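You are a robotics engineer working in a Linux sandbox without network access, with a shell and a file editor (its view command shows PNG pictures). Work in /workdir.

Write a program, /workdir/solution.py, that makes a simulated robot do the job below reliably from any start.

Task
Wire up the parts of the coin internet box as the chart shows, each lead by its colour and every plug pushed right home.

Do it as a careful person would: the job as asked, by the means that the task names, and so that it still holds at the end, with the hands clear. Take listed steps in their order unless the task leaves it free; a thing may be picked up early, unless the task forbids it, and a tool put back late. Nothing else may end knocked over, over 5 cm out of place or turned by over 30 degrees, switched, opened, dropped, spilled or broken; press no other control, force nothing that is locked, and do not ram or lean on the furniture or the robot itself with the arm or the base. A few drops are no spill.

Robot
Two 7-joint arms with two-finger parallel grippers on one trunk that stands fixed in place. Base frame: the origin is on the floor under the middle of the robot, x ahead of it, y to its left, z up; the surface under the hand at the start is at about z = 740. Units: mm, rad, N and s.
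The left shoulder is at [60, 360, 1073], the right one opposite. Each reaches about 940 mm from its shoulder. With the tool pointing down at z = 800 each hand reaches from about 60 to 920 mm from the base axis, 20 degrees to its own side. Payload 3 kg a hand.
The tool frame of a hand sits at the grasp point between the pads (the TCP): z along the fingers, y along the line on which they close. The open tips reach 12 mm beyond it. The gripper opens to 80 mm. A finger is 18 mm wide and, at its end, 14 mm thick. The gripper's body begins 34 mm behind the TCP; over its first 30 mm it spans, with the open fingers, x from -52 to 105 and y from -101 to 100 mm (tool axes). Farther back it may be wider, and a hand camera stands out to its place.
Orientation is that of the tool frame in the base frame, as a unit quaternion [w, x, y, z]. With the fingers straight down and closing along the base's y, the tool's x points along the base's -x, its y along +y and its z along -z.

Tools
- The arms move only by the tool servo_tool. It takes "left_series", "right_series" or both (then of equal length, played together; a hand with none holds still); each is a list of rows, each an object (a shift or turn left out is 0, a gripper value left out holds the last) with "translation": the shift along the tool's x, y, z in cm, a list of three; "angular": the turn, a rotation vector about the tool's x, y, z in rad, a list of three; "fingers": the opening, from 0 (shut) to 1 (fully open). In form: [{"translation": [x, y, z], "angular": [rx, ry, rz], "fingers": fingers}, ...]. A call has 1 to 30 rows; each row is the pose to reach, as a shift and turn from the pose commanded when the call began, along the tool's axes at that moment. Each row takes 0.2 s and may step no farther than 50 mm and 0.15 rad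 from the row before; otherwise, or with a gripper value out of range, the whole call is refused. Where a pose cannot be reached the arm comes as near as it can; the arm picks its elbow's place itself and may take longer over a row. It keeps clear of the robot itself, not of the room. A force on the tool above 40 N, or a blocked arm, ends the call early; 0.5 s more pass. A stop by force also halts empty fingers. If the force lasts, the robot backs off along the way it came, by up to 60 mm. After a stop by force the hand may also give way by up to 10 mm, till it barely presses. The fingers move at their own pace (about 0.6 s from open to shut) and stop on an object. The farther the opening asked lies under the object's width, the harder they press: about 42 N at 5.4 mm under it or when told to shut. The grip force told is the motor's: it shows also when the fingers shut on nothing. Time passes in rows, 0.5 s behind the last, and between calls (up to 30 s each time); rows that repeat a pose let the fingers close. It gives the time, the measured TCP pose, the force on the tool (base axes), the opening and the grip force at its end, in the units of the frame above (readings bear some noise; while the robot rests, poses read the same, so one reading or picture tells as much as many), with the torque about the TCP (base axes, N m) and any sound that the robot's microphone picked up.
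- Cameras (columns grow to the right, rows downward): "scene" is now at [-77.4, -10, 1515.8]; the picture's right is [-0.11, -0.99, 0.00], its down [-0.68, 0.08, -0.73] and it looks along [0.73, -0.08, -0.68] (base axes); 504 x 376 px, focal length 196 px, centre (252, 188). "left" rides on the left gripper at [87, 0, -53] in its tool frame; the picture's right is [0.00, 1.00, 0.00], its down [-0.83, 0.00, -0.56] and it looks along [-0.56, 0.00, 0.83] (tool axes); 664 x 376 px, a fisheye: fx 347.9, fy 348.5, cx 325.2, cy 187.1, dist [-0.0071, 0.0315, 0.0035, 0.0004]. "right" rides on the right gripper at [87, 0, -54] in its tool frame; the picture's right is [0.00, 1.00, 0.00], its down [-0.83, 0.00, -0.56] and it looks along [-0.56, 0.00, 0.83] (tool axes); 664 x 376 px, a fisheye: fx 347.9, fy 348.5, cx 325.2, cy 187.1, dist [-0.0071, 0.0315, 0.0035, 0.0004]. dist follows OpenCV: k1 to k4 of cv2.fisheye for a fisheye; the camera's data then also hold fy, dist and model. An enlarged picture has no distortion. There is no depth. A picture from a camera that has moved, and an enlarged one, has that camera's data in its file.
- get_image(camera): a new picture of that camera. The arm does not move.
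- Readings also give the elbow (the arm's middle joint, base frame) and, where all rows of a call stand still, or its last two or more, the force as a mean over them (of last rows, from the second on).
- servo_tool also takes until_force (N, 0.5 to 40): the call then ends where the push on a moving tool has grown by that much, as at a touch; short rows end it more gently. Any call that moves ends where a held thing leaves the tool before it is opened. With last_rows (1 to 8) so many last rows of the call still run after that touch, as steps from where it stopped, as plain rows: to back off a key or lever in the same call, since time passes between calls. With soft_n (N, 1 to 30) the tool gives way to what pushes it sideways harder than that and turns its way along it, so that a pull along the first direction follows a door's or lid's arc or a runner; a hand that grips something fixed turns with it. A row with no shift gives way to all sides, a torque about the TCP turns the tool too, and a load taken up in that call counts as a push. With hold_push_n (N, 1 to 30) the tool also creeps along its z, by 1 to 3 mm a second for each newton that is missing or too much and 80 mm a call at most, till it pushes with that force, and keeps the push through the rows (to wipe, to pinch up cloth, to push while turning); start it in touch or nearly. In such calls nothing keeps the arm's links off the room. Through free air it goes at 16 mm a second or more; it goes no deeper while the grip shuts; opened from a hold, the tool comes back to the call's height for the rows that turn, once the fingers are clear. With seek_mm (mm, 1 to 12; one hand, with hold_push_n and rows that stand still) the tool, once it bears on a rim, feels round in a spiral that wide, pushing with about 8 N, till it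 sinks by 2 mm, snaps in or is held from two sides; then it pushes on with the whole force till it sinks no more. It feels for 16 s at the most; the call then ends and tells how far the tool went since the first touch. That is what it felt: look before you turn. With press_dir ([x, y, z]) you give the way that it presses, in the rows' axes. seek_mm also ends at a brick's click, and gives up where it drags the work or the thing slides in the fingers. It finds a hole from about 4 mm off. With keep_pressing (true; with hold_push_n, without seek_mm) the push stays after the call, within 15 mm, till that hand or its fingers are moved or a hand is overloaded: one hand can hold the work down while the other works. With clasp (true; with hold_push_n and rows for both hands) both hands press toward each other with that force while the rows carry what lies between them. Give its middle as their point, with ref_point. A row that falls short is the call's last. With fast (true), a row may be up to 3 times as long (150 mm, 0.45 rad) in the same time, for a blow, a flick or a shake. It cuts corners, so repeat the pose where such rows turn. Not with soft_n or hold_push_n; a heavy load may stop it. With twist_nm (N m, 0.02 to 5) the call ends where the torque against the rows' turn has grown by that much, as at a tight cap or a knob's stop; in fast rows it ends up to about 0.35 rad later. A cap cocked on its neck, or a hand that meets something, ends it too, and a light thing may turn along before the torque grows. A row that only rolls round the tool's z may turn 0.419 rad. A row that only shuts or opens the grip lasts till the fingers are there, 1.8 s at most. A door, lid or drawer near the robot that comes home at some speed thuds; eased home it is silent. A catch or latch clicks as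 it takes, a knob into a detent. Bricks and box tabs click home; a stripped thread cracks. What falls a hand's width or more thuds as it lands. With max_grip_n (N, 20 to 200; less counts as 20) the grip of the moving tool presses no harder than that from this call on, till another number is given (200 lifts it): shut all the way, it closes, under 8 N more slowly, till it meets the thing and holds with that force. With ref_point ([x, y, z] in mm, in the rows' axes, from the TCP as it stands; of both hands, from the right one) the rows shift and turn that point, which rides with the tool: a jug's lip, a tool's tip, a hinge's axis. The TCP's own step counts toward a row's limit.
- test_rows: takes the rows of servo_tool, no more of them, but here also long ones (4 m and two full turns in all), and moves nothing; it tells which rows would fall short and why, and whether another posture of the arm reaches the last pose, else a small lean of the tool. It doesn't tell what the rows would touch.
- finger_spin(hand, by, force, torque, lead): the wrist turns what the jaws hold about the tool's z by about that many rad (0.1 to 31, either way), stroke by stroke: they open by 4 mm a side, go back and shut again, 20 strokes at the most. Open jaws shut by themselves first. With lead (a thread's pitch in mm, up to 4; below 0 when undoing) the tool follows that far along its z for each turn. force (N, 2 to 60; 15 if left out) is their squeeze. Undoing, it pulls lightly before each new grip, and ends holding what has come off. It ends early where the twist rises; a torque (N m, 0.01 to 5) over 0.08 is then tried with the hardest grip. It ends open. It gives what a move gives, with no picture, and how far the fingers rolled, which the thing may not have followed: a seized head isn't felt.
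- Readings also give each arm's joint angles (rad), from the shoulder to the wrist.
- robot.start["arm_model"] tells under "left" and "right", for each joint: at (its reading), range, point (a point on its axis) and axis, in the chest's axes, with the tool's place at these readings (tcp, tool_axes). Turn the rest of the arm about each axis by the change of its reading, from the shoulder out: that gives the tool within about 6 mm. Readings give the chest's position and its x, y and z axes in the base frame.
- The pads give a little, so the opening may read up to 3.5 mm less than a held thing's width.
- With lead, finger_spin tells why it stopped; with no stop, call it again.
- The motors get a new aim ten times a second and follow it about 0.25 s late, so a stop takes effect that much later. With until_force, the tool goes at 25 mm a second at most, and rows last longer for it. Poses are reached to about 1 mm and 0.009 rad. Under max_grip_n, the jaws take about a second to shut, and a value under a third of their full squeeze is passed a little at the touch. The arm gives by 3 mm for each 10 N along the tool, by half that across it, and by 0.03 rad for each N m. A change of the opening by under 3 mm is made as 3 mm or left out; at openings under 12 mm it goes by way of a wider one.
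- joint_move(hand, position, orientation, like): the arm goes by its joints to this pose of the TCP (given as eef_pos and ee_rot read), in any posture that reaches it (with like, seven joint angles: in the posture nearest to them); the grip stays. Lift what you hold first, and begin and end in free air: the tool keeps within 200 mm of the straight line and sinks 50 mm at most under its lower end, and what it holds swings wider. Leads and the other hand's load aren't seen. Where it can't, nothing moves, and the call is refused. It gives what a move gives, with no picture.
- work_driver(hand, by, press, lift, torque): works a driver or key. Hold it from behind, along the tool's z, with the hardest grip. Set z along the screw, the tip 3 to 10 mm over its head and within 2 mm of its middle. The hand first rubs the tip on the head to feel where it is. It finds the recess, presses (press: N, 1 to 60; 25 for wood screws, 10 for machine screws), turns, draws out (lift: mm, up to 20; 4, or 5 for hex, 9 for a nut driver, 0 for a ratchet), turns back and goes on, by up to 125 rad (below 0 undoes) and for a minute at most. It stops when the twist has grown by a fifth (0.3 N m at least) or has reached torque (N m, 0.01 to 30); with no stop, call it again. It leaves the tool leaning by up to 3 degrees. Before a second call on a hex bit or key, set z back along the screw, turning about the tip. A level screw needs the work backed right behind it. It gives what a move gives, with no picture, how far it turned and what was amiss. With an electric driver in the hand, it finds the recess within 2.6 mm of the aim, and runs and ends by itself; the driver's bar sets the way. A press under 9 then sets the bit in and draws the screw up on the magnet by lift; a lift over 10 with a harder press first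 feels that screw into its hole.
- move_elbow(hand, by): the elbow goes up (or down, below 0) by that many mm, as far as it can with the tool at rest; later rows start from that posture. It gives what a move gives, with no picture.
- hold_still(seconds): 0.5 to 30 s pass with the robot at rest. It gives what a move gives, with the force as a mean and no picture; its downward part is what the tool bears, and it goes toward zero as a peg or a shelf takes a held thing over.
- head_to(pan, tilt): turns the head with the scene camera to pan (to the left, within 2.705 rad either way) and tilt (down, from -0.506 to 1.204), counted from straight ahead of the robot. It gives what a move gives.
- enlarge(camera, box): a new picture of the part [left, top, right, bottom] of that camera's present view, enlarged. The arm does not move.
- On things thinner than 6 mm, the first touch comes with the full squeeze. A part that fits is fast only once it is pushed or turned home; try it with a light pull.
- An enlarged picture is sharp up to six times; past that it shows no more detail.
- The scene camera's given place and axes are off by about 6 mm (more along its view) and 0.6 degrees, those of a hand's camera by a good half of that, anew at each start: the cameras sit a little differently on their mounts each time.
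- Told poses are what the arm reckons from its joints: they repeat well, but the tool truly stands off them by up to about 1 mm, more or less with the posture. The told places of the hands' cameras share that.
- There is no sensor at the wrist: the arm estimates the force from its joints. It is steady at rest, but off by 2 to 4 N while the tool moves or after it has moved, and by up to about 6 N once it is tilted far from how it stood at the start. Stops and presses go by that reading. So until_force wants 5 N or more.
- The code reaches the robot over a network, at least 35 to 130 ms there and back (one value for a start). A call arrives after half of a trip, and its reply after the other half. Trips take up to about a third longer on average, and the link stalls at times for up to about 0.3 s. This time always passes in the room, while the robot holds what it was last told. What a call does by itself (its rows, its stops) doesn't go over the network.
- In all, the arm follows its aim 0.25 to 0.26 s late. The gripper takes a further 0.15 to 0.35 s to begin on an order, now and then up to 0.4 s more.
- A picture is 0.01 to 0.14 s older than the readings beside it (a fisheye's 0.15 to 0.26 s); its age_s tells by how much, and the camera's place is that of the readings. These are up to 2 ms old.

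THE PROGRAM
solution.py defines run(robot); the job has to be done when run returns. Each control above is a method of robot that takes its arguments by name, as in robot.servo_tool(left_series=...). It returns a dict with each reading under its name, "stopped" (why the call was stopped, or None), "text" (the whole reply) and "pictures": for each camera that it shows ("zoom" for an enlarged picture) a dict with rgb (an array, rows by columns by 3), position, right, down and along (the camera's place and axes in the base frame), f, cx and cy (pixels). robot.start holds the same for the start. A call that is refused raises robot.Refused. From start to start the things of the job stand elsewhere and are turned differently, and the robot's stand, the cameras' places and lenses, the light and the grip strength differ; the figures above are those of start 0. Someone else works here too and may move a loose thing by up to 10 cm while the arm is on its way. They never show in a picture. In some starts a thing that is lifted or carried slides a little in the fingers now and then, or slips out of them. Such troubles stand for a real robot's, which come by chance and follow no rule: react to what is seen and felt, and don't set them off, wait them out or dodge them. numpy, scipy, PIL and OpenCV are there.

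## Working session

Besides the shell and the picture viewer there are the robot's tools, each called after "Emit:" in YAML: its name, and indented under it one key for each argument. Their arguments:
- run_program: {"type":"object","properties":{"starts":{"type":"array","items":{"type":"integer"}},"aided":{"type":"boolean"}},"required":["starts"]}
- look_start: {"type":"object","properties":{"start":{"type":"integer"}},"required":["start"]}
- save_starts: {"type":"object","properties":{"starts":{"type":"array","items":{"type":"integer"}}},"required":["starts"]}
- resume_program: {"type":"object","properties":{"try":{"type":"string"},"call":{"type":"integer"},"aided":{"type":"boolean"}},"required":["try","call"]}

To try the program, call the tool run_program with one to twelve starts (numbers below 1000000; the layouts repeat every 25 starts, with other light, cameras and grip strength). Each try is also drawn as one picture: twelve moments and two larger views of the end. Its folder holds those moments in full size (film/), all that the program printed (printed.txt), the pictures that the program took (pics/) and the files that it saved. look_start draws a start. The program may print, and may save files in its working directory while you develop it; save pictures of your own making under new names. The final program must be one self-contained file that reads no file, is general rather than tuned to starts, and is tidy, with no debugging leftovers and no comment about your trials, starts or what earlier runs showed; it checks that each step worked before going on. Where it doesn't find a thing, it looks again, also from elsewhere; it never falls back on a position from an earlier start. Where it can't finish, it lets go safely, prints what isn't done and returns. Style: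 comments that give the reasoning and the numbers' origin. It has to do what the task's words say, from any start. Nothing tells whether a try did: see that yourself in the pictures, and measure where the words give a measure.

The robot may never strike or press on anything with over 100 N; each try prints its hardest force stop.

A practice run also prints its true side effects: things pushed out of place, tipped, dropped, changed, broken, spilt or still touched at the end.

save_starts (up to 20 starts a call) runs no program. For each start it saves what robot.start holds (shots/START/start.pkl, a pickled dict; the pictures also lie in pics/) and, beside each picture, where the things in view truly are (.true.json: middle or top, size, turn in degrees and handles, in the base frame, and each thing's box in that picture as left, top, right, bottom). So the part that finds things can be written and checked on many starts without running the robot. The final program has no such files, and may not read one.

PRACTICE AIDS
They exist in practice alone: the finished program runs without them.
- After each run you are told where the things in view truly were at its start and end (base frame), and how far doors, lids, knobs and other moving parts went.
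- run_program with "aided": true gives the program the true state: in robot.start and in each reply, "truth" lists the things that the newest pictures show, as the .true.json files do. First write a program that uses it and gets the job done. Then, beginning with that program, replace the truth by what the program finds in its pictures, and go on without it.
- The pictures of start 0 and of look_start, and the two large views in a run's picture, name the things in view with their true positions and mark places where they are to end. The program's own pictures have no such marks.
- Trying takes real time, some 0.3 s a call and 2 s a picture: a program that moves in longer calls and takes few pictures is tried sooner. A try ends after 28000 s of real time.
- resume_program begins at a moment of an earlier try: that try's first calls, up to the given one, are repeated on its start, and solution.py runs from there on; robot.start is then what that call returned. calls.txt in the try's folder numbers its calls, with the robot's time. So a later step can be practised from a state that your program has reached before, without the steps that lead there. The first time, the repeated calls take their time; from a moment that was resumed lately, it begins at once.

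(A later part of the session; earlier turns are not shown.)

```bash
cd /workdir; cat src/1_things.py; cat src/5_ahead.py
```

```text
"""Wires up the coin internet box as its chart shows.

The hands first calibrate their cameras and measure where the board stands.
Then one loop runs until every plug is home: look the table over, pick the
easiest next step, do it, and check it.  A step is one of
  - fetch: carry a plug that lies too near the boxes, or in the way, into the open,
  - roll: turn a flat plug that lies on its side back onto its face,
  - tug: draw a plug that can't be gripped into the open by its cable,
  - plug in: grip a plug by its sides, line it up by sight and push it home,
  - press: push home a plug that has come loose in its socket.
Nothing is carried over from step to step but which sockets are filled, so a
lead that is moved or dropped is simply found again by the next look.

Lengths are in mm and angles in degrees.  Places are in the board's frame: the
origin lies on the table under the middle of the timer's face, x points into
the boxes, y to the left and z up.  A hand's pose is [x, y, z, yaw, pitch].
"""
import contextlib
import functools
import itertools
from collections import Counter, namedtuple

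import cv2
import numpy as np
from scipy.optimize import least_squares
from scipy.spatial.transform import Rotation

# ---------------------------------------------------------------- the things
# Sizes of the kit are measured from pictures with calibrated hand cameras.

TABLE_Z = 740.0  # the task's figure; the sockets' measured height refines it

# width and height of the body; length, width and height of the metal tip;
# outer size of the socket's hole (one figure: round)
Kind = namedtuple("Kind", "width height tip tip_width tip_height hole")
RJ45 = Kind(15, 13, 13, 11.7, 8.0, (12.9, 9.2))
USB = Kind(17, 12, 9, 12.0, 4.5, (13.2, 5.7))
BARREL = Kind(12, 12, 10, 5.5, 5.5, (6.7,))
PIN = Kind(12, 12, 14, 3.0, 3.0, (4.7,))
HALF_BODY = 14.0  # every plug's body is 28 long ...
RELIEF = 10.0  # ... with a cone of this length leading to the cable
CABLE = 4.0  # the cables' diameter

# The chart: which colour goes to which socket.  Each lead's sockets are listed
# from left to right.  The grey lead's other end is fixed in the coin slot.
Socket = namedtuple("Socket", "name colour kind y")
SOCKETS = (
    Socket("ANTENNA LAN", "blue", RJ45, 180),
    Socket("TIMER COIN", "grey", PIN, 78),
    Socket("TIMER ANT", "blue", RJ45, 26),
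    Socket("TIMER NET", "yellow", RJ45, -26),
    Socket("TIMER 5V", "white", BARREL, -78),
    Socket("POWER UNIT 5V", "white", USB, -182),
    Socket("POWER UNIT 12V", "red", BARREL, -238),
    Socket("MODEM 12V", "red", BARREL, -355),
    Socket("MODEM LAN", "yellow", RJ45, -415),
)
SOCKET_Z = 43.0
HOME_X = -HALF_BODY - 0.3  # middle of a plug's body that sits flush with the face
CABLE_LENGTH = {"grey": 290, "blue": 290, "yellow": 550, "white": 270, "red": 270}
LOOP_DEPTH = {"grey": 80, "blue": 142, "yellow": 195, "white": 145, "red": 140}  # with both ends in
GREY_OUTLET = np.array([0.0, 285.0, 24.0])

TIMER_WIDTH = 220.0
BOARD_X, BOARD_Z = -6.0, 9.0  # the front edge and the top of the board
# Fixed obstacles as (low corner, high corner).
FIXTURES = (
    ((-900, -1500, -100), (900, 1500, 0)),  # table
    ((BOARD_X, -490, 0), (200, 350, BOARD_Z)),  # board
    ((-9, 252, 0), (200, 318, 132)),  # coin slot, with room for its button
    ((0, 142, 0), (200, 218, 168)),  # antenna
    ((0, -111, 0), (200, 111, 92)),  # timer
    ((0, -275, 0), (200, -145, 92)),  # power unit
    ((0, -461, 0), (200, -309, 92)),  # modem
    ((170, -900, 0), (900, 900, 400)),  # the chart, somewhere behind
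)

# ----------------------------------------------------------------- the hands
# In tool axes.  Figures from the task, and from pictures of the other hand.

HANDS = ("left", "right")
SIDE = {"left": 1, "right": -1}
SHOULDER = np.array([60.0, 360.0, 1073.0])  # the left one, in the base frame
FULL_OPENING = 80.0
FINGERS_DOWN = np.diag([-1.0, 1.0, -1.0])
CAMERA_PLACE = np.array([87.0, 0.0, -53.5])
CAMERA_AXES = np.array([[0, 1, 0], [-0.8267, 0, -0.5627], [-0.5627, 0, 0.8267]])
# The corner at the tip of an open finger where white backing meets black pad.
FINGER_MARK = np.array([9.1, 49.2, 9.9])
PAD_EDGE = np.array([9.0, 0.0, 12.0])  # the pads' lowest edge when the hand leans


class Setback(Exception):
    """A step didn't go as planned; the main loop looks again and goes on."""


class OnItsSide(Setback):
    """A flat plug measures as thin as if it lay on its side."""


# ------------------------------------------------------------------ geometry


def turn(yaw, pitch=0.0):
    """Axes turned by yaw about the vertical, with their x raised by pitch."""
    cy, sy = np.cos(np.radians(yaw)), np.sin(np.radians(yaw))
    cp, sp = np.cos(np.radians(pitch)), np.sin(np.radians(pitch))
    return np.array([[cy * cp, -sy, -cy * sp], [sy * cp, cy, -sy * sp], [sp, 0, cp]])


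def tool_axes(pose):
    """At yaw 0 the jaws close along y, and pitch leans the fingers forward."""
    return turn(pose[3], pose[4]) @ FINGERS_DOWN


def pose_with(point, place, yaw, pitch):
    """The pose that brings a point of the tool to a place."""
    axes = turn(yaw, pitch) @ FINGERS_DOWN
    return np.r_[np.asarray(place, float) - axes @ point, yaw, pitch]


def shifted(pose, x=0.0, y=0.0, z=0.0):
    return pose + np.array([x, y, z, 0, 0])


def wrapped(angle, middle=0.0):
    """The same direction, within half a turn of middle."""
    return (angle - middle + 180) % 360 - 180 + middle


def wrist_yaw(hand, yaw):
    """That yaw, counted within the wrist's range."""
    return wrapped(yaw, -58 * SIDE[hand])


def box_skin(low, high, spacing):
    """Points all over the surface of a box."""
    ticks = [np.linspace(a, b, int(np.ceil((b - a) / spacing)) + 1) for a, b in zip(low, high)]
    grid = np.stack(np.meshgrid(*ticks), -1).reshape(-1, 3)
    return grid[(np.isclose(grid, low) | np.isclose(grid, high)).any(1)]


FINGER_SKIN = np.vstack([
    box_skin((-9, 0, -7), (9, 14.5, 12), 3),
    box_skin((-10, 5, -16), (10, 20, -7), 5),
    box_skin((-10.5, 0, -34), (10.5, 26.5, -16), 6),
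])
BODY_SKIN = np.vstack([
    box_skin((-22, -101, -64), (22, 101, -34), 8),
    box_skin((-32, -101, -100), (32, 101, -64), 12),
    box_skin((-52, -17, -80), (-24, 17, -44.5), 6),  # the black box opposite the camera
    box_skin((22, -13, -90), (85, 13, -62), 10),  # the camera's bracket
    box_skin((-13, -13.5, -24), (13, 13.5, 0), 4) @ CAMERA_AXES + (87.5, 0, -54.7),  # the camera
    box_skin((-46, -46, -260), (46, 46, -100), 16),  # the wrist
])


def hand_points(pose, opening):
    """The skin of a hand at that pose."""
    finger = FINGER_SKIN + (0, opening / 2, 0)
    return np.vstack([finger, finger * (1, -1, 1), BODY_SKIN]) @ tool_axes(pose).T + pose[:3]


def gap_to_box(points, low, high):
    """How far the nearest point stays out of a box (below 0: is inside it)."""
    return np.maximum(np.subtract(low, points), points - high).max(1).min()


class Plug:
    """A plug of some colour and kind: the middle of its body, and where it points."""

    def __init__(self, colour, kind, place, heading, match=0.0):
        self.colour, self.kind, self.match = colour, kind, match
        self.place, self.heading = np.array(place, float), heading
        self.light = 0.0  # its brightness, as a log ratio to the wood
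        self.covered = 0.0  # the share of it that lies under other leads

    def gap_to(self, points):
        """How far the points stay from the body, the tip and the cable's cone."""
        kind = self.kind
        local = (points - self.place) @ turn(self.heading)
        body = np.array([HALF_BODY, kind.width / 2, kind.height / 2])
        tip = np.array([HALF_BODY + kind.tip, kind.tip_width / 2, kind.tip_height / 2])
        cone = np.array([HALF_BODY + RELIEF, 3.0, 3.0])
        return min(gap_to_box(local, -body, body),
                   gap_to_box(local, -tip * (0, 1, 1), tip),
                   gap_to_box(local, -cone, cone * (0, 1, 1)))


def seated(socket, gap=0.0):
    """The plug as it sits in that socket."""
    return Plug(socket.colour, socket.kind, (HOME_X - gap, socket.y, SOCKET_Z), 0.0)


# -------------------------------------------------------------- looking ahead
# The order matters: a lead that is plugged in comes to lie over those that are still
# loose.  Cables are modelled as a few straight pieces on the table's plan.  Every
# place here may be an array of places, so that all spots for a plug are rated at once.

OPEN_X = -112.0  # from here outward the hand, 101 to each side, fits across any plug
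KNEE_X = -125.0  # a plugged-in cable hangs straight out about this far before it bends aside
MOVE_COST = 3.5  # of moving a plug without plugging it in


def near_boxes(places):
    """Whether a plug there has to be fetched before it can be gripped by its sides."""
    return (places[..., 0] > OPEN_X + 6) & (places[..., 1] > -540) & (places[..., 1] < 400)


def ends_of(colour):
    """The y of a lead's left and right end when it is plugged in."""
    return [GREY_OUTLET[1]] * (colour == "grey") + [socket.y for socket in SOCKETS if socket.colour == colour]


def loop_of(colour):
    (left, right), depth = ends_of(colour), LOOP_DEPTH[colour]
    bend = min((left - right) / 3, depth / 2)
    return np.array([(0, left), (bend - depth, left), (-depth, left - bend),
                     (-depth, right + bend), (bend - depth, right), (0, right)])


def in_loop(colour, places):
    """Whether places lie inside a short lead's loop, which hangs in the air and leaves no room for a hand."""
    left, right = ends_of(colour)
    inside = (places[..., 1] < left) & (places[..., 1] > right) & (places[..., 0] > -LOOP_DEPTH[colour])
    return inside & (colour != "yellow")


def tethered(place, post, length):
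    """The place, drawn toward post till it is no farther from it than length."""
    way = place - post
    return post + way * np.minimum(1, length / (np.linalg.norm(way, axis=-1, keepdims=True) + 1e-9))


def distance_to_line(place, corners):
    distances = []
    for a, b in zip(corners, corners[1:]):
        share = ((place - a) * (b - a)).sum(-1) / (((b - a) ** 2).sum(-1) + 1e-9)
        distances.append(np.linalg.norm(a + np.clip(share, 0, 1)[..., None] * (b - a) - place, axis=-1))
    return functools.reduce(np.minimum, distances)


def crosses(start, end, corners):
    """Whether the stretch from start to end crosses the line through the corners."""
    def side(a, b, place):
        return (b - a)[..., 0] * (place - a)[..., 1] > (b - a)[..., 1] * (place - a)[..., 0]

    return sum((side(a, b, start) != side(a, b, end)) & (side(start, end, a) != side(start, end, b))
               for a, b in zip(corners, corners[1:])) > 0


class Outlook:
    """The trouble still to come, if the loose plugs go in in the best order.

    places tells where the plug for each open socket lies, and on_top holds the
    pairs of colours (upper, lower) of leads that lie across each other.
    """

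    def __init__(self, places, on_top):
        self.places, self.on_top = places, on_top
        self.leads = {colour: frozenset(socket for socket in places if socket.colour == colour)
                      for colour in CABLE_LENGTH}
        self.hindrance, self.after = functools.cache(self.hindrance), functools.cache(self.after)

    def line(self, colour, done, toward=None):
        """Corners of a lead's cable once its plugs in done are in.  It ends at the plug for toward."""
        loose = sorted(self.leads[colour] - done, key=lambda socket: socket == toward)
        if len(loose) != 1:
            return [self.places[socket] for socket in loose] or loop_of(colour)
        y = sum(ends_of(colour)) - loose[0].y
        knee, place = np.array([KNEE_X, y]), self.places[loose[0]]
        # From the cone of a seated plug to the knee is 87, and from a cone to its plug's middle 24.
        return [np.array([0, y]), knee, tethered(place, knee, CABLE_LENGTH[colour] - 63) if done else place]

    def hindrance(self, socket, own_done, colour, done):
        """What the lead of that colour does to the plug for socket."""
        start, place = self.line(socket.colour, own_done, socket)[-2:]
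        line, closed = self.line(colour, done), done == self.leads[colour]
        on_top = (colour, socket.colour) in self.on_top
        cost = 2.5 * crosses(start, place, line) if on_top and not closed else 0.0  # it would be lifted too
        if done or closed:
            laid = line if closed else [*line[:2], tethered(line[2], line[1], 110)]  # the rest stays as it lies
            covered = np.maximum(np.clip(2 - distance_to_line(place, laid) / 20, 0, 1), closed & in_loop(colour, place))
            # Out in the open a covered plug can be drawn out by its cable; by the boxes, hardly.
            cost = cost + covered * np.where(near_boxes(place), 11.0, 6.0)
            if done or on_top:  # carried over a cable that its own runs under, it would wind round it
                cost = cost + 3.0 * (crosses(start, place, laid) & crosses(place, np.array([-20, socket.y]), laid))
        return cost

    def starting_with(self, socket, done=frozenset()):
        """The trouble to come if that plug, already within reach, is next."""
        own = self.leads[socket.colour]
        cost = sum(self.hindrance(socket, done & own, colour, done & lead)
                   for colour, lead in self.leads.items() if colour != socket.colour)
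        for twin in own - done - {socket}:
            # A twin that is dragged along may end anywhere.  And a twist in the cable
            # can roll the last plug over, which does no harm if that is the round one.
            dragged = self.line(socket.colour, frozenset([socket]))[-1] - self.places[twin]
            cost = cost + np.linalg.norm(dragged, axis=-1) / 120 + 4.0 * (twin.kind == USB)
        return cost + self.after(done | {socket})

    def after(self, done=frozenset()):
        costs = [self.starting_with(socket, done) + MOVE_COST * near_boxes(place)
                 for socket, place in self.places.items() if socket not in done]
        return functools.reduce(np.minimum, costs) if costs else 0.0
```

```bash
cd /workdir; cat src/3_arms.py; cat src/9_dev.py; cat build.sh
```

```text
# -------------------------------------------------------------------- motion

TOUCH = 7.0  # N; the force reading wanders by up to 4 N in a move
SNAG = 12.0  # N; and by 6 N as the wrist turns, while a free cable drags with 2 N at most
UNKNOWN_ROOM = (((-900, -1500, -100), (1500, 1500, 200)),)  # before the board is found, stay high


class Arms:
    """Both arms and their cameras, addressed in the board's frame."""

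    def __init__(self, robot):
        self.robot, self.reading = robot, robot.start
        self.origin, self.yaw = np.array([0.0, 0.0, TABLE_Z]), 0.0  # the frame, seen from the base
        self.fixtures = UNKNOWN_ROOM
        self.seated, self.tried = set(), set()  # sockets that have latched, and that a plug was pushed at
        self.latches = Counter()  # how often each has latched
        self.mount = {hand: np.zeros(6) for hand in HANDS}
        # Rows count from the commanded pose, which no reading gives, so it is tracked here.
        self.aim = {hand: self.measured(hand) for hand in HANDS}

    def measured(self, hand):
        """Place and axes of the tool in the base frame."""
        w, x, y, z = self.reading[f"{hand}_ee_rot"]
        return np.array(self.reading[f"{hand}_eef_pos"], float), Rotation.from_quat([x, y, z, w]).as_matrix()

    def from_base(self, place, axes):
        return (place - self.origin) @ turn(self.yaw), turn(self.yaw).T @ axes

    def to_base(self, pose):
        return self.origin + turn(self.yaw) @ pose[:3], turn(self.yaw) @ tool_axes(pose)

    def tool(self, hand):
        return self.from_base(*self.measured(hand))

    def pose(self, hand):
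        """The commanded pose, with its yaw counted the way that the wrist has turned."""
        place, axes = self.from_base(*self.aim[hand])
        yaw = wrist_yaw(hand, np.degrees(np.arctan2(-axes[0, 1], axes[1, 1])))
        return np.r_[place, yaw, np.degrees(np.arctan2(axes[:, 2] @ turn(yaw)[:, 0], -axes[2, 2]))]

    def opening(self, hand):
        return float(self.reading[f"{hand}_opening"])

    def shoulder(self, hand):
        return self.from_base(SHOULDER * (1, SIDE[hand], 1), np.eye(3))[0]

    def clearance(self, pose, opening, plugs=(), but=None):
        """The hand's least gap to the fixtures, those plugs, and the seated plugs but one."""
        points = hand_points(pose, opening)
        low, high = points.min(0) - 60, points.max(0) + 60
        gaps = [gap_to_box(points, a, b) for a, b in self.fixtures if (high > a).all() and (low < b).all()]
        points = points[points[:, 2] < 100]
        if len(points):
            plugs = [*plugs, *(seated(socket) for socket in self.seated if socket != but)]
            gaps += [plug.gap_to(points) for plug in plugs if (high > plug.place).all() and (low < plug.place).all()]
        return min(gaps, default=60)

    def strain(self, hand, pose):
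        """0 for an easy pose, about 1 at the end of the arm's range, infinite beyond it."""
        # From the arm model: the wrist's centre is 207 behind the tool and 88 off its
        # axis, and at most 719 from the shoulder; joint 7 ends 119 and -209 degrees round.
        fingers = tool_axes(pose)[:, 2]
        arm = pose[:3] - 207 * fingers - self.shoulder(hand)
        stretch = np.hypot(arm @ fingers, np.linalg.norm(np.cross(arm, fingers)) - 88)
        twist = SIDE[hand] * (pose[3] - np.degrees(np.arctan2(arm[1], arm[0])))
        strains = np.maximum([(stretch - 670) / 46, (twist - 92) / 23, (-185 - twist) / 20], 0)
        return strains.sum() if strains.max() < 1 and SIDE[hand] * pose[3] < 118 else np.inf

    def rows(self, hand, poses, opening=None):
        place, axes = self.aim[hand]
        rows = []
        for target, target_axes in map(self.to_base, poses):
            rows.append({"translation": ((target - place) @ axes / 10).tolist(),
                         "angular": Rotation.from_matrix(axes.T @ target_axes).as_rotvec().tolist()})
            if opening is not None:
                rows[-1]["fingers"] = float(np.clip(opening / FULL_OPENING, 0, 1))
        return rows

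    def can_follow(self, hand, poses):
        """Asks the robot whether the arm, as it stands, gets through those poses."""
        stops = [self.pose(hand)]
        for pose in poses:  # turns are split so that they go the intended way round
            stops += list(np.linspace(stops[-1], pose, 2 + int(abs(pose[3] - stops[-1][3]) / 60)))[1:]
        try:
            reply = self.robot.test_rows(**{f"{hand}_series": self.rows(hand, stops[1:])})
        except self.robot.Refused:
            return False
        return "fall short" not in reply["text"]

    def servo(self, series, opening=None, **options):
        """One call of the servo, a row for each pose.  Returns why it stopped, or None."""
        rows = {f"{hand}_series": self.rows(hand, poses, opening) for hand, poses in series.items()}
        self.reading = self.robot.servo_tool(**rows, **options)
        stopped = self.reading["stopped"]
        for hand, poses in series.items():
            self.aim[hand] = self.measured(hand) if stopped or "seek_mm" in options else self.to_base(poses[-1])
        return stopped

    def paced(self, hand, waypoints, opening, but):
        """Rows through the waypoints: quick in the open and slow near things.

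        A row is 0.2 s.  It is no longer than the gap to the nearest thing, down to
        5 mm, a speed at which even a head-on hit stays far under 100 N.
        """
        pose, poses = self.pose(hand), []
        gap = self.clearance(pose, opening, but=but)
        least = min(gap - 0.5, 0)  # a hand that starts in touch may still back out
        for target in waypoints:
            while np.abs(target - pose).max() > 1e-6:
                shift, swing = np.linalg.norm((target - pose)[:3]), np.radians(np.linalg.norm((target - pose)[3:]))
                allowed = np.clip(1.2 * gap, 5, 70)
                parts = max(1, shift / 45, swing / 0.14, (shift + 120 * swing) / allowed)
                pose = pose + (target - pose) / (parts if parts > 1.01 else 1)
                gap = self.clearance(pose, opening, but=but)
                if gap < least:
                    raise Setback(f"the {hand} hand's way is not clear")
                poses.append(pose)
        return poses or [pose]

    def move(self, paths, opening=None, rest=False, but=None, **options):
        """Takes hands through their waypoints together.  rest: stand still for a picture."""
        series = {hand: self.paced(hand, path, max(self.opening(hand), opening or 0), but)
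                  for hand, path in paths.items()}
        count = max(map(len, series.values())) + 3 * rest
        series = {hand: poses + poses[-1:] * (count - len(poses)) for hand, poses in series.items()}
        for first in range(0, count, 30):
            stopped = self.servo({hand: poses[first:first + 30] for hand, poses in series.items()}, opening, **options)
            if stopped:
                raise Setback(stopped)
            if not all([self.arrived(hand) for hand in series]):
                raise Setback("an arm fell short")

    def arrived(self, hand):
        """Whether a free move arrived.  The readings also correct the tracked aim."""
        (place, axes), (aim, aim_axes) = self.measured(hand), self.aim[hand]
        twist = Rotation.from_matrix(aim_axes.T @ axes).as_rotvec()
        near = np.linalg.norm(place - aim) < 6 and np.linalg.norm(twist) < 0.06
        trust = 0.25 if near else 1.0
        self.aim[hand] = aim + trust * (place - aim), aim_axes @ Rotation.from_rotvec(trust * twist).as_matrix()
        return near

    def feel(self, hand, target, force, stride):
        """Goes straight to target until the force has grown by that much; returns whether it has.

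        A stop takes more than a row to act, and the arm pushes back with 3.3 N a mm,
        so the force overshoots by about 4 N for each mm of stride.
        """
        pose = self.pose(hand)
        count = int(np.clip(np.ceil(np.linalg.norm((target - pose)[:3]) / stride), 1, 30))
        return bool(self.servo({hand: list(np.linspace(pose, target, count + 1)[1:])}, until_force=force))

    def grip(self, hand, opening, force=200):
        """Works the fingers alone and returns the opening that they end at."""
        for _ in range(3):  # a pad that rides up on something stops the call, and the hand gives way
            self.reading = self.robot.servo_tool(**{f"{hand}_series": [{"fingers": float(opening / FULL_OPENING)}]},
                                                 max_grip_n=force)
            if not self.reading["stopped"]:
                break
            self.aim[hand] = self.measured(hand)
        return self.opening(hand)

    def joints(self, hand):
        return np.array(self.reading[f"{hand}_joint angles"])

    def take_posture(self, hand, pose, like):
        """Goes by the joints to a pose high in the air, in the posture nearest to like."""
        place, axes = self.to_base(pose)
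        x, y, z, w = Rotation.from_matrix(axes).as_quat()
        self.reading = self.robot.joint_move(hand=hand, position=place.tolist(), orientation=[w, x, y, z],
                                             like=like.tolist())
        self.aim[hand] = self.measured(hand)

    def picture(self, hand, ray, span):
        """An enlargement round the end of ray (camera axes), span mm to each side of it."""
        lens = self.robot.start["pictures"][hand]
        height, width = lens["rgb"].shape[:2]
        sideways = np.hypot(*ray[:2]) + 1e-9
        middle = (lens["cx"], lens["cy"]) + lens["f"] * np.arctan2(sideways, ray[2]) * ray[:2] / sideways
        half = max(lens["f"] * span / np.linalg.norm(ray), width / 12)  # sharp up to six times
        half = np.minimum(half, (width / 2, height / 2))
        middle = np.clip(middle, half, (width, height) - half)
        box = [int(round(value)) for value in (*(middle - half), *(middle + half))]
        return self.robot.enlarge(camera=hand, box=box)["pictures"]["zoom"]

    def look(self, hand, target, span):
        eye, axes = camera_pose(*self.tool(hand), self.mount[hand])
        return View(self.picture(hand, axes @ (np.asarray(target, float) - eye), span), eye, axes)


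def camera_at(place, pitch):
    return pose_with(CAMERA_PLACE, place, 0.0, pitch)


def camera_facing(target, distance, pitch, above=0.0):
    """The pose that shows target that many degrees above the picture's middle."""
    ray = np.cos(np.radians(above)) * CAMERA_AXES[2] - np.sin(np.radians(above)) * CAMERA_AXES[1]
    return pose_with(CAMERA_PLACE + distance * ray, target, 0.0, pitch)


# --------------------------------------------------------------- calibration

# A sighting: a hand, its tool's pose in the base frame, a known point on the
# board, and the ray to it in the camera.  A finger mark has no pose: it rides along.
Sighting = namedtuple("Sighting", "hand tool point ray")


def adjust(arms, sightings):
    """Fits both camera mounts and the board's frame to the sightings; returns their misses."""
    start = np.r_[arms.origin, arms.yaw]

    def misses(guess):
        frame, result = turn(guess[15]), []
        for hand, tool, point, ray in sightings:
            eye, axes = camera_pose(*(tool or (np.zeros(3), np.eye(3))), guess[:12].reshape(2, 6)[HANDS.index(hand)])
            seen = axes @ ((guess[12:15] + frame @ point if tool else point) - eye)
            result.append(seen[:2] - ray[:2] / ray[2] * seen[2])
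        return np.array(result)

    def errors(guess):
        # The arm's own error, some 0.4 mm, is in a socket's sighting but not in a finger's.
        spread = np.array([[0.4 if sighting.tool else 0.1] for sighting in sightings])
        mounts = guess[:12] / np.tile([3, 3, 5, 0.3, 0.3, 0.3], 2)
        board = (guess[12:] - (*start[:2], TABLE_Z, start[3])) / (30, 30, 0.7, 3)
        return np.r_[(misses(guess) / spread).ravel(), mounts, board]

    fit = least_squares(errors, np.r_[arms.mount["left"], arms.mount["right"], start], loss="soft_l1").x
    arms.mount = {"left": fit[:6], "right": fit[6:12]}
    arms.origin, arms.yaw = fit[12:15], fit[15]
    return np.linalg.norm(misses(fit), axis=1)


def sight_fingers(arms):
    """Each camera's view of its own fingertips, which tells where it sits on the hand."""
    sightings = {}
    for x in (540, 500, 580):  # the table makes the background; another spot if a lead spoils it
        arms.move({hand: [camera_at((x, 230 * SIDE[hand], 440), -35)] for hand in HANDS}, FULL_OPENING, rest=True)
        for hand, side in itertools.product(HANDS, (1, -1)):
            if (hand, side) not in sightings:
                mark = FINGER_MARK * (1, side, 1) + (0, side * (arms.opening(hand) - FULL_OPENING) / 2, 0)
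                picture = arms.picture(hand, CAMERA_AXES @ (mark - (0, 0, 4) - CAMERA_PLACE), 21)
                ray = find_finger_mark(View(picture, CAMERA_PLACE, CAMERA_AXES), side)
                if ray is not None:
                    sightings[hand, side] = Sighting(hand, None, mark, ray)
        if len(sightings) == 4:
            break
    return list(sightings.values())


def locate_timer(arms):
    """Puts the frame roughly at the timer, looking from ever more places till it shows."""
    for x, left, right in ((560, 250, -100), (560, 100, -250), (480, 400, -400), (620, 170, -170)):
        places = {"left": (x, left, 440), "right": (x, right, 440)}
        arms.move({hand: [camera_at(places[hand], 0)] for hand in HANDS}, rest=True)
        for hand in sorted(HANDS, key=lambda hand: abs(places[hand][1])):
            found = find_timer(arms.look(hand, np.add(places[hand], (270, 0, -400)), 450))
            if found:
                arms.origin, arms.yaw = np.array([found[0], found[1], TABLE_Z]), found[2]
                arms.fixtures = FIXTURES
                return
    raise Setback("the timer was not found")


def calibrate(arms):
    """Finds the board and calibrates the cameras on its nine sockets."""
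    sightings = sight_fingers(arms)
    if sightings:
        adjust(arms, sightings)
    locate_timer(arms)
    # Near and far views together fix the cameras' tilt.  The first ones start at
    # the timer, where the rough frame is best; the last two are spares.
    rounds = ((50, -290, 380, 10), (130, -385, 240, 15), (90, -210, 260, 10), (120, -330, 330, 5), (60, -260, 300, 15))
    for number, (left, right, distance, pitch) in enumerate(rounds):
        targets = {"left": (0, left, SOCKET_Z), "right": (0, right, SOCKET_Z)}
        arms.move({hand: [camera_facing(targets[hand], distance, pitch)] for hand in HANDS}, rest=True)
        for hand in HANDS:
            view = arms.look(hand, targets[hand], 115)
            for socket in SOCKETS:
                # The labels start 12 mm over a socket's middle.
                point = find_socket(view, socket, (16, 10) if number == 0 else (7, 7))
                if point is not None:
                    sightings.append(Sighting(hand, arms.measured(hand), np.array([0, socket.y, SOCKET_Z]),
                                              view.in_camera(point)))
            misses = adjust(arms, sightings)
        good = [sighting.hand for sighting, miss in zip(sightings, misses) if sighting.tool and miss < 1.2]
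        if number >= 2 and min(map(good.count, HANDS)) >= 6:
            return
    raise Setback("the sockets could not be measured")




# ---- dev wrapper (not in the final file)
import pickle as _pk, time as _t, traceback as _tb
_LOG = open('log.txt', 'w'); _echo = print; _PICS = []; _T0 = _t.time()
def print(*a): _echo(f'[{_N[0]}]', *a, file=_LOG, flush=True)
_N = [0]; _TRUTH = [None]; _ARMS = [None]
class _Proxy:
    def __init__(s, r): s._r = r; s.start = r.start; s.Refused = r.Refused
    def __getattr__(s, name):
        f = getattr(s._r, name)
        def g(**k):
            r = f(**k); _N[0] += 1
            if 'truth' in r and name == 'enlarge': _TRUTH[0] = r['truth']
            if 'short' in r['text'] and name != 'test_rows': print('   text:', r['text'][:300].replace('\n', ' '))
            if name == 'test_rows':
                if 'short' in r['text']: print('   test:', r['text'][:230])
            elif name != 'enlarge':
                h = [x[:-7] for x in k if x.endswith('_series')] or [k.get('hand', 'left')]
                o = {a: b for a, b in k.items() if not a.endswith('_series') and a != 'press_dir'}
                n = len(k.get(h[0] + '_series', []))
                a = _ARMS[0]; p = (np.array(r[h[0] + '_eef_pos']) - a.origin) @ turn(a.yaw)
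                print('   .', name[:5], h[0][0] * len(h), n, o or '', p.round(1).tolist(), 'F', r[h[0] + '_contact_force'], 'o', r[h[0] + '_opening'], r.get('heard') or '', (r['stopped'] or '').replace('the force on the tool', 'F').replace('changed by as much as was asked', 'asked').split(';')[0][11:80], 't', r['clock'], 'J', np.round(r[h[0] + '_joint angles'][4:], 1).tolist())
            return r
        return g
_ai = Arms.__init__
def _init(s, r): _ai(s, r); _ARMS[0] = s
Arms.__init__ = _init
_look = Arms.look
def _look2(s, hand, target, span):
    v = _look(s, hand, target, span)
    p = {k: v.picture[k] for k in ('f', 'cx', 'cy')}
    _PICS.append(dict(n=_N[0], hand=hand, target=np.array(target, float), span=span, pic=p, jpg=None, eye=v.eye, axes=v.axes, tool=s.tool(hand), opening=s.opening(hand), origin=s.origin.copy(), yaw=s.yaw, seated=[k.name for k in s.seated], truth=_TRUTH[0], mount=s.mount[hand].copy()))
    return v
Arms.look = _look2
_ti = Table.__init__
def _ti2(s, *a, **k):
    _ti(s, *a, **k)
    print('TABLE', ' '.join(f"{p.colour[0]}{'U' if p.kind == USB else ''}({p.place[0]:.0f},{p.place[1]:.0f}|{p.heading:.0f}|{p.match:.1f})" for p in sorted(s.plugs, key=lambda p: (p.colour, p.place[1]))), 'MISSING' * (len(s.plugs) < len(s.open)), '|', ' '.join(_G)); _G.clear()
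Table.__init__ = _ti2
_cal = calibrate
def calibrate(arms):
    _cal(arms); print('CAL', arms.origin.round(1), round(arms.yaw, 2), arms.mount['left'].round(1), arms.mount['right'].round(1))
_run = run
_rev = Planner.revise
def _show(tag, s):
    print(tag, s.action, s.plug.colour, s.hand, s.plug.place[:2].round().tolist(), round(s.plug.heading), 'pose', s.pose.round().tolist(), 'o', round(s.opening), 'c', round(s.cost, 1), s.goal.name if isinstance(s.goal, Socket) else s.goal.round().tolist())
def _rev2(p, s):
    try: s = _rev(p, s)
    except Setback: _show('PLANNED', s); raise
    _show('STEP', s); return s
Planner.revise = _rev2
_aim = aim_at
def aim_at(arms, hand, plug, socket, hold):
    h = _aim(arms, hand, plug, socket, hold); n = pose_with(hold, seated(socket).place, 0.0, h[4])
    print('hole', (h - n)[1:3].round(1), 'home', h[0].round(1), 'hold', hold.round(1)); return h
_fis = find_in_socket; _G = []
def find_in_socket(c, s):
    g = _fis(c, s); _G.append(f'{s.colour[0]}{s.y}:{g}'); return g
def run(robot):
    try: _run(_Proxy(robot))
    except BaseException:
        print(_tb.format_exc()); _echo('CRASH', _tb.format_exc()[-200:])
    finally:
        print('real', round(_t.time() - _T0)); _pk.dump(_PICS, open('log.pkl', 'wb'))
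#!/bin/bash
# build.sh dev | final
cd /workdir
if [ "$1" = final ]; then cat src/[1-8]_*.py > solution.py; else cat src/[1-9]_*.py > solution.py; fi
python3 -c "import ast;ast.parse(open('solution.py').read())" && wc -l solution.py
```

```bash
cd /workdir; cat src/4_table.py
```

```text
# -------------------------------------------------------- looking at the table

MAP_CORNER = np.array([-700.0, -290.0])  # y and x of the first cell of the 1 mm cable maps
MAP_SHAPE = (300, 1200)
# Four overlapping pictures cover all that the leads can reach beside the board.
SURVEY = {"left": (310, 37), "right": (-237, -510)}
STRIDE = 6.0  # between the points of a traced cable


def survey_pose(hand, back=0.0):
    """The camera 480 over the table and looking almost straight down, or set back from there."""
    return camera_at((-190 - back, np.mean(SURVEY[hand]), 480 - back), -20 + back / 8)


def table_sheet(view, middle, size):
    """Drawn on the level of a lying plug's axis."""
    return Sheet(view, np.array([middle[0], middle[1], 6.0]), (0, 1, 0), (1, 0, 0), size, 0.5)


def overlook(arms):
    return [table_sheet(arms.look(hand, (-125, y, 6), 185), (-135, y), (364, 300))
            for hand in HANDS for y in SURVEY[hand]]


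def find_table_edge(sheet):
    """The x at which the wood gives way to the grey floor."""
    x = sheet.points[:, 0, 0]
    red, _, blue = np.log(np.median(sheet.rgb, 1) + 8).T
    warmth = red - blue
    floor = (warmth < np.median(warmth[(x > -130) & (x < -30)]) - 0.2) & (x < -130)
    floor = np.convolve(floor, np.ones(30), "full")[:len(x)] == 30  # 15 mm of it, more than any cable
    return x[floor].max() if floor.any() else x[0]


def cells(points):
    """Indices into a cable map."""
    index = np.round(np.asarray(points)[..., 1::-1] - MAP_CORNER).astype(int)
    return np.clip(index[..., 1], 0, MAP_SHAPE[0] - 1), np.clip(index[..., 0], 0, MAP_SHAPE[1] - 1)


def distances_to(mask):
    return cv2.distanceTransform((~mask).astype(np.uint8), cv2.DIST_L2, 3)


class Table:
    """What the hands see from their survey poses.

    plugs lie loose, half_in stand in a socket without having latched, and the
    open sockets are empty.  cables holds a map for each tint.
    """

    def __init__(self, arms, edge=None):
        self.arms = arms
        sheets = overlook(arms)
        self.edge = np.median([find_table_edge(sheet) for sheet in sheets]) if edge is None else edge
        layers = [Colours(sheet, self.edge) for sheet in sheets]
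        self.eyes = [sheet.eye for sheet in sheets]
        self.half_in = self.check_sockets(layers)
        self.open = [socket for socket in SOCKETS if socket not in arms.seated and socket not in self.half_in]
        found = [plug for colours in layers for plug in find_plugs(self.without_plugged(colours), self.open)]
        self.plugs = sort_out(found, self.open)
        if len(self.plugs) < len(self.open):  # look again, from another side
            arms.move({hand: [survey_pose(hand, back=110)] for hand in HANDS}, rest=True)
            for sheet in overlook(arms):
                found += find_plugs(self.without_plugged(Colours(sheet, self.edge)), self.open)
            self.plugs = sort_out(found, self.open)
        self.plugs = [plug for plug in self.plugs if plug.place[0] > self.edge + 8]  # the others hang
        self.cables = {name: np.zeros(MAP_SHAPE, bool) for name in layers[0].share}
        self.map_cables(layers)

    def check_sockets(self, layers):
        """Strikes off plugs that have been pulled loose; returns those that are still half in."""
        arms, half_in = self.arms, {}
        for socket in SOCKETS:
            if socket in arms.tried:
                gap = find_in_socket(min(layers, key=lambda c: abs(c.sheet.points[..., 1].mean() - socket.y)), socket)
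                # From this far a gap is good to 1.5 mm, and a latch holds up to 2 mm out.  If
                # a plug still seems to stand out after it has latched thrice, the latch is right.
                if gap is None or (gap > 3 and arms.latches[socket] < 3):
                    arms.seated.discard(socket)
                if gap is None:
                    arms.tried.discard(socket)
                elif socket not in arms.seated:
                    half_in[socket] = seated(socket, max(gap, 0))
        return half_in

    def without_plugged(self, colours):
        for plug in [*map(seated, self.arms.seated), *self.half_in.values()]:
            colours.hide(plug)
        return colours

    def map_cables(self, layers):
        for colours in layers:
            for plug in self.plugs:
                colours.hide(plug)
            for name, share in colours.share.items():
                # A cable is 8 pixels wide; the fringes of other colours are thinner.
                cable = cv2.morphologyEx((share > 0.5).astype(np.uint8), cv2.MORPH_OPEN, np.ones((4, 4))) > 0
                self.cables[name][cells(colours.sheet.points[cable])] = True
        self.gaps = {name: distances_to(cable) for name, cable in self.cables.items()}
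        self.room = np.min(list(self.gaps.values()), 0)  # from every cell to the nearest cable

    def look_closer(self, hand, spot, plug):
        """Maps the cables round spot anew, and measures the plug again if it lies there."""
        sheet = table_sheet(self.arms.look(hand, spot, 75), spot, (140, 140))
        colours = self.without_plugged(Colours(sheet, self.edge))
        if plug.match and np.linalg.norm((plug.place - spot)[:2]) < 40:
            again = fit_plug(colours, plug.colour, plug.kind, plug.place, [plug.heading])
            if again.match < 0.7 * plug.match or np.linalg.norm(again.place - plug.place) > 18:
                raise Setback(f"the {plug.colour} plug is no longer where it was")
            plug.place, plug.heading, plug.covered = again.place, again.heading, again.covered
        for cable in self.cables.values():
            cable[cells(sheet.points[sheet.seen])] = False
        self.map_cables([colours])

    def anchor(self, colour):
        """Where that lead's cable leaves its fixed end, or None while both ends are loose."""
        if colour == "grey":
            return GREY_OUTLET
        ends = [socket for socket in SOCKETS if socket.colour == colour and socket not in self.open]
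        return np.array([HOME_X - HALF_BODY - RELIEF, ends[0].y, SOCKET_Z]) if ends else None

    def trace(self, colour, start, heading):
        """Points along a cable, from start till it ends, leaves the table or is lost."""
        own = np.exp(-self.gaps[tint(colour)] / 2)
        worth = np.maximum(own, 0.45 * (self.room < 1))  # it may run on under another cable
        path, bends = [np.array(start[:2], float)], np.arange(-45, 46, 5)
        while len(path) * STRIDE < CABLE_LENGTH[colour] and path[-1][0] > self.edge + 3:
            ways = np.array([turn(heading + bend)[:2, 0] for bend in bends])
            ahead = path[-1] + ways[:, None] * np.arange(2, 18, 2)[:, None]
            scores = worth[cells(ahead)].mean(1) - (bends / 100) ** 2
            if scores.max() < 0.25 and len(path) > 2:  # the start may be hidden by its own plug
                break
            heading += bends[scores.argmax()]
            path.append(path[-1] + STRIDE * ways[scores.argmax()])
        while len(path) > 1 and own[cells(path[-1])] < 0.3:
            path.pop()

    def cable_of(self, plug):
        return self.trace(plug.colour, plug.place - turn(plug.heading)[:, 0] * (HALF_BODY + RELIEF), plug.heading + 180)

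    def lying_on(self, plug):
        """The colours of the cables that run over that plug's cable."""
        path = self.cable_of(plug)
        along = cells(np.linspace(path[:-1], path[1:], 5))
        hidden = self.gaps[tint(plug.colour)][along] > 1.5
        return {colour for colour in CABLE_LENGTH if (self.cables[tint(colour)][along] & hidden).any()}

    def cable_to_missing(self, colour):
        """The cable that leads to an end that can't be seen, traced from the lead's other end."""
        others, anchor = [plug for plug in self.plugs if plug.colour == colour], self.anchor(colour)
        if others:
            return self.cable_of(others[0])
        if anchor is None:
            return np.empty((0, 2))
        eye = min(self.eyes, key=lambda eye: abs(eye[1] - anchor[1]))
        start = anchor - (8, 0, 0)
        return self.trace(colour, eye + (start - eye) * (eye[2] - 6) / (eye[2] - start[2]), 180)

    def clutter(self, pose, opening):
        """How much of the hand's underside would come down on cables.

        A cable on the table is 4 high, and 8 where it crosses another.
        """
        points = hand_points(pose, opening)
        points = points[points[:, 2] < 9]
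        over = points[self.room[cells(points)] < 2.5, 2]
        return min(0.03 * (9 - over).sum(), 2.0) + 3.0 * (over < 4.2).any()

    def caught(self, step):
        """The cost of other cables that lie between the jaws.

        The pads pass over one that lies flat, but would pinch one that is raised:
        one that runs over the plug, or hangs from a socket near by.
        """
        low = step.pose[:3] + tool_axes(step.pose) @ (PAD_EDGE * (np.sign(step.pose[4]), 1, 1))
        grid = np.stack(np.meshgrid(np.arange(-11, 12, 2), np.linspace(-0.5, 0.5, 21) * (step.opening + 4), 0), -1)
        area = cells(grid.reshape(-1, 3) @ turn(step.pose[3]).T + step.pose[:3])
        cost = 0.0
        for name, gaps in self.gaps.items():
            if gaps[area].min() < 1 and (name != tint(step.plug.colour) or step.action == "plug in"):
                hangs = any(tint(socket.colour) == name and np.hypot(low[0], low[1] - socket.y) < 185
                            for socket in SOCKETS if socket not in self.open)
                cost += 12.0 if hangs or step.plug.covered > 0.04 else 4.0 if low[2] < 4.2 else 0.5
        return cost
```

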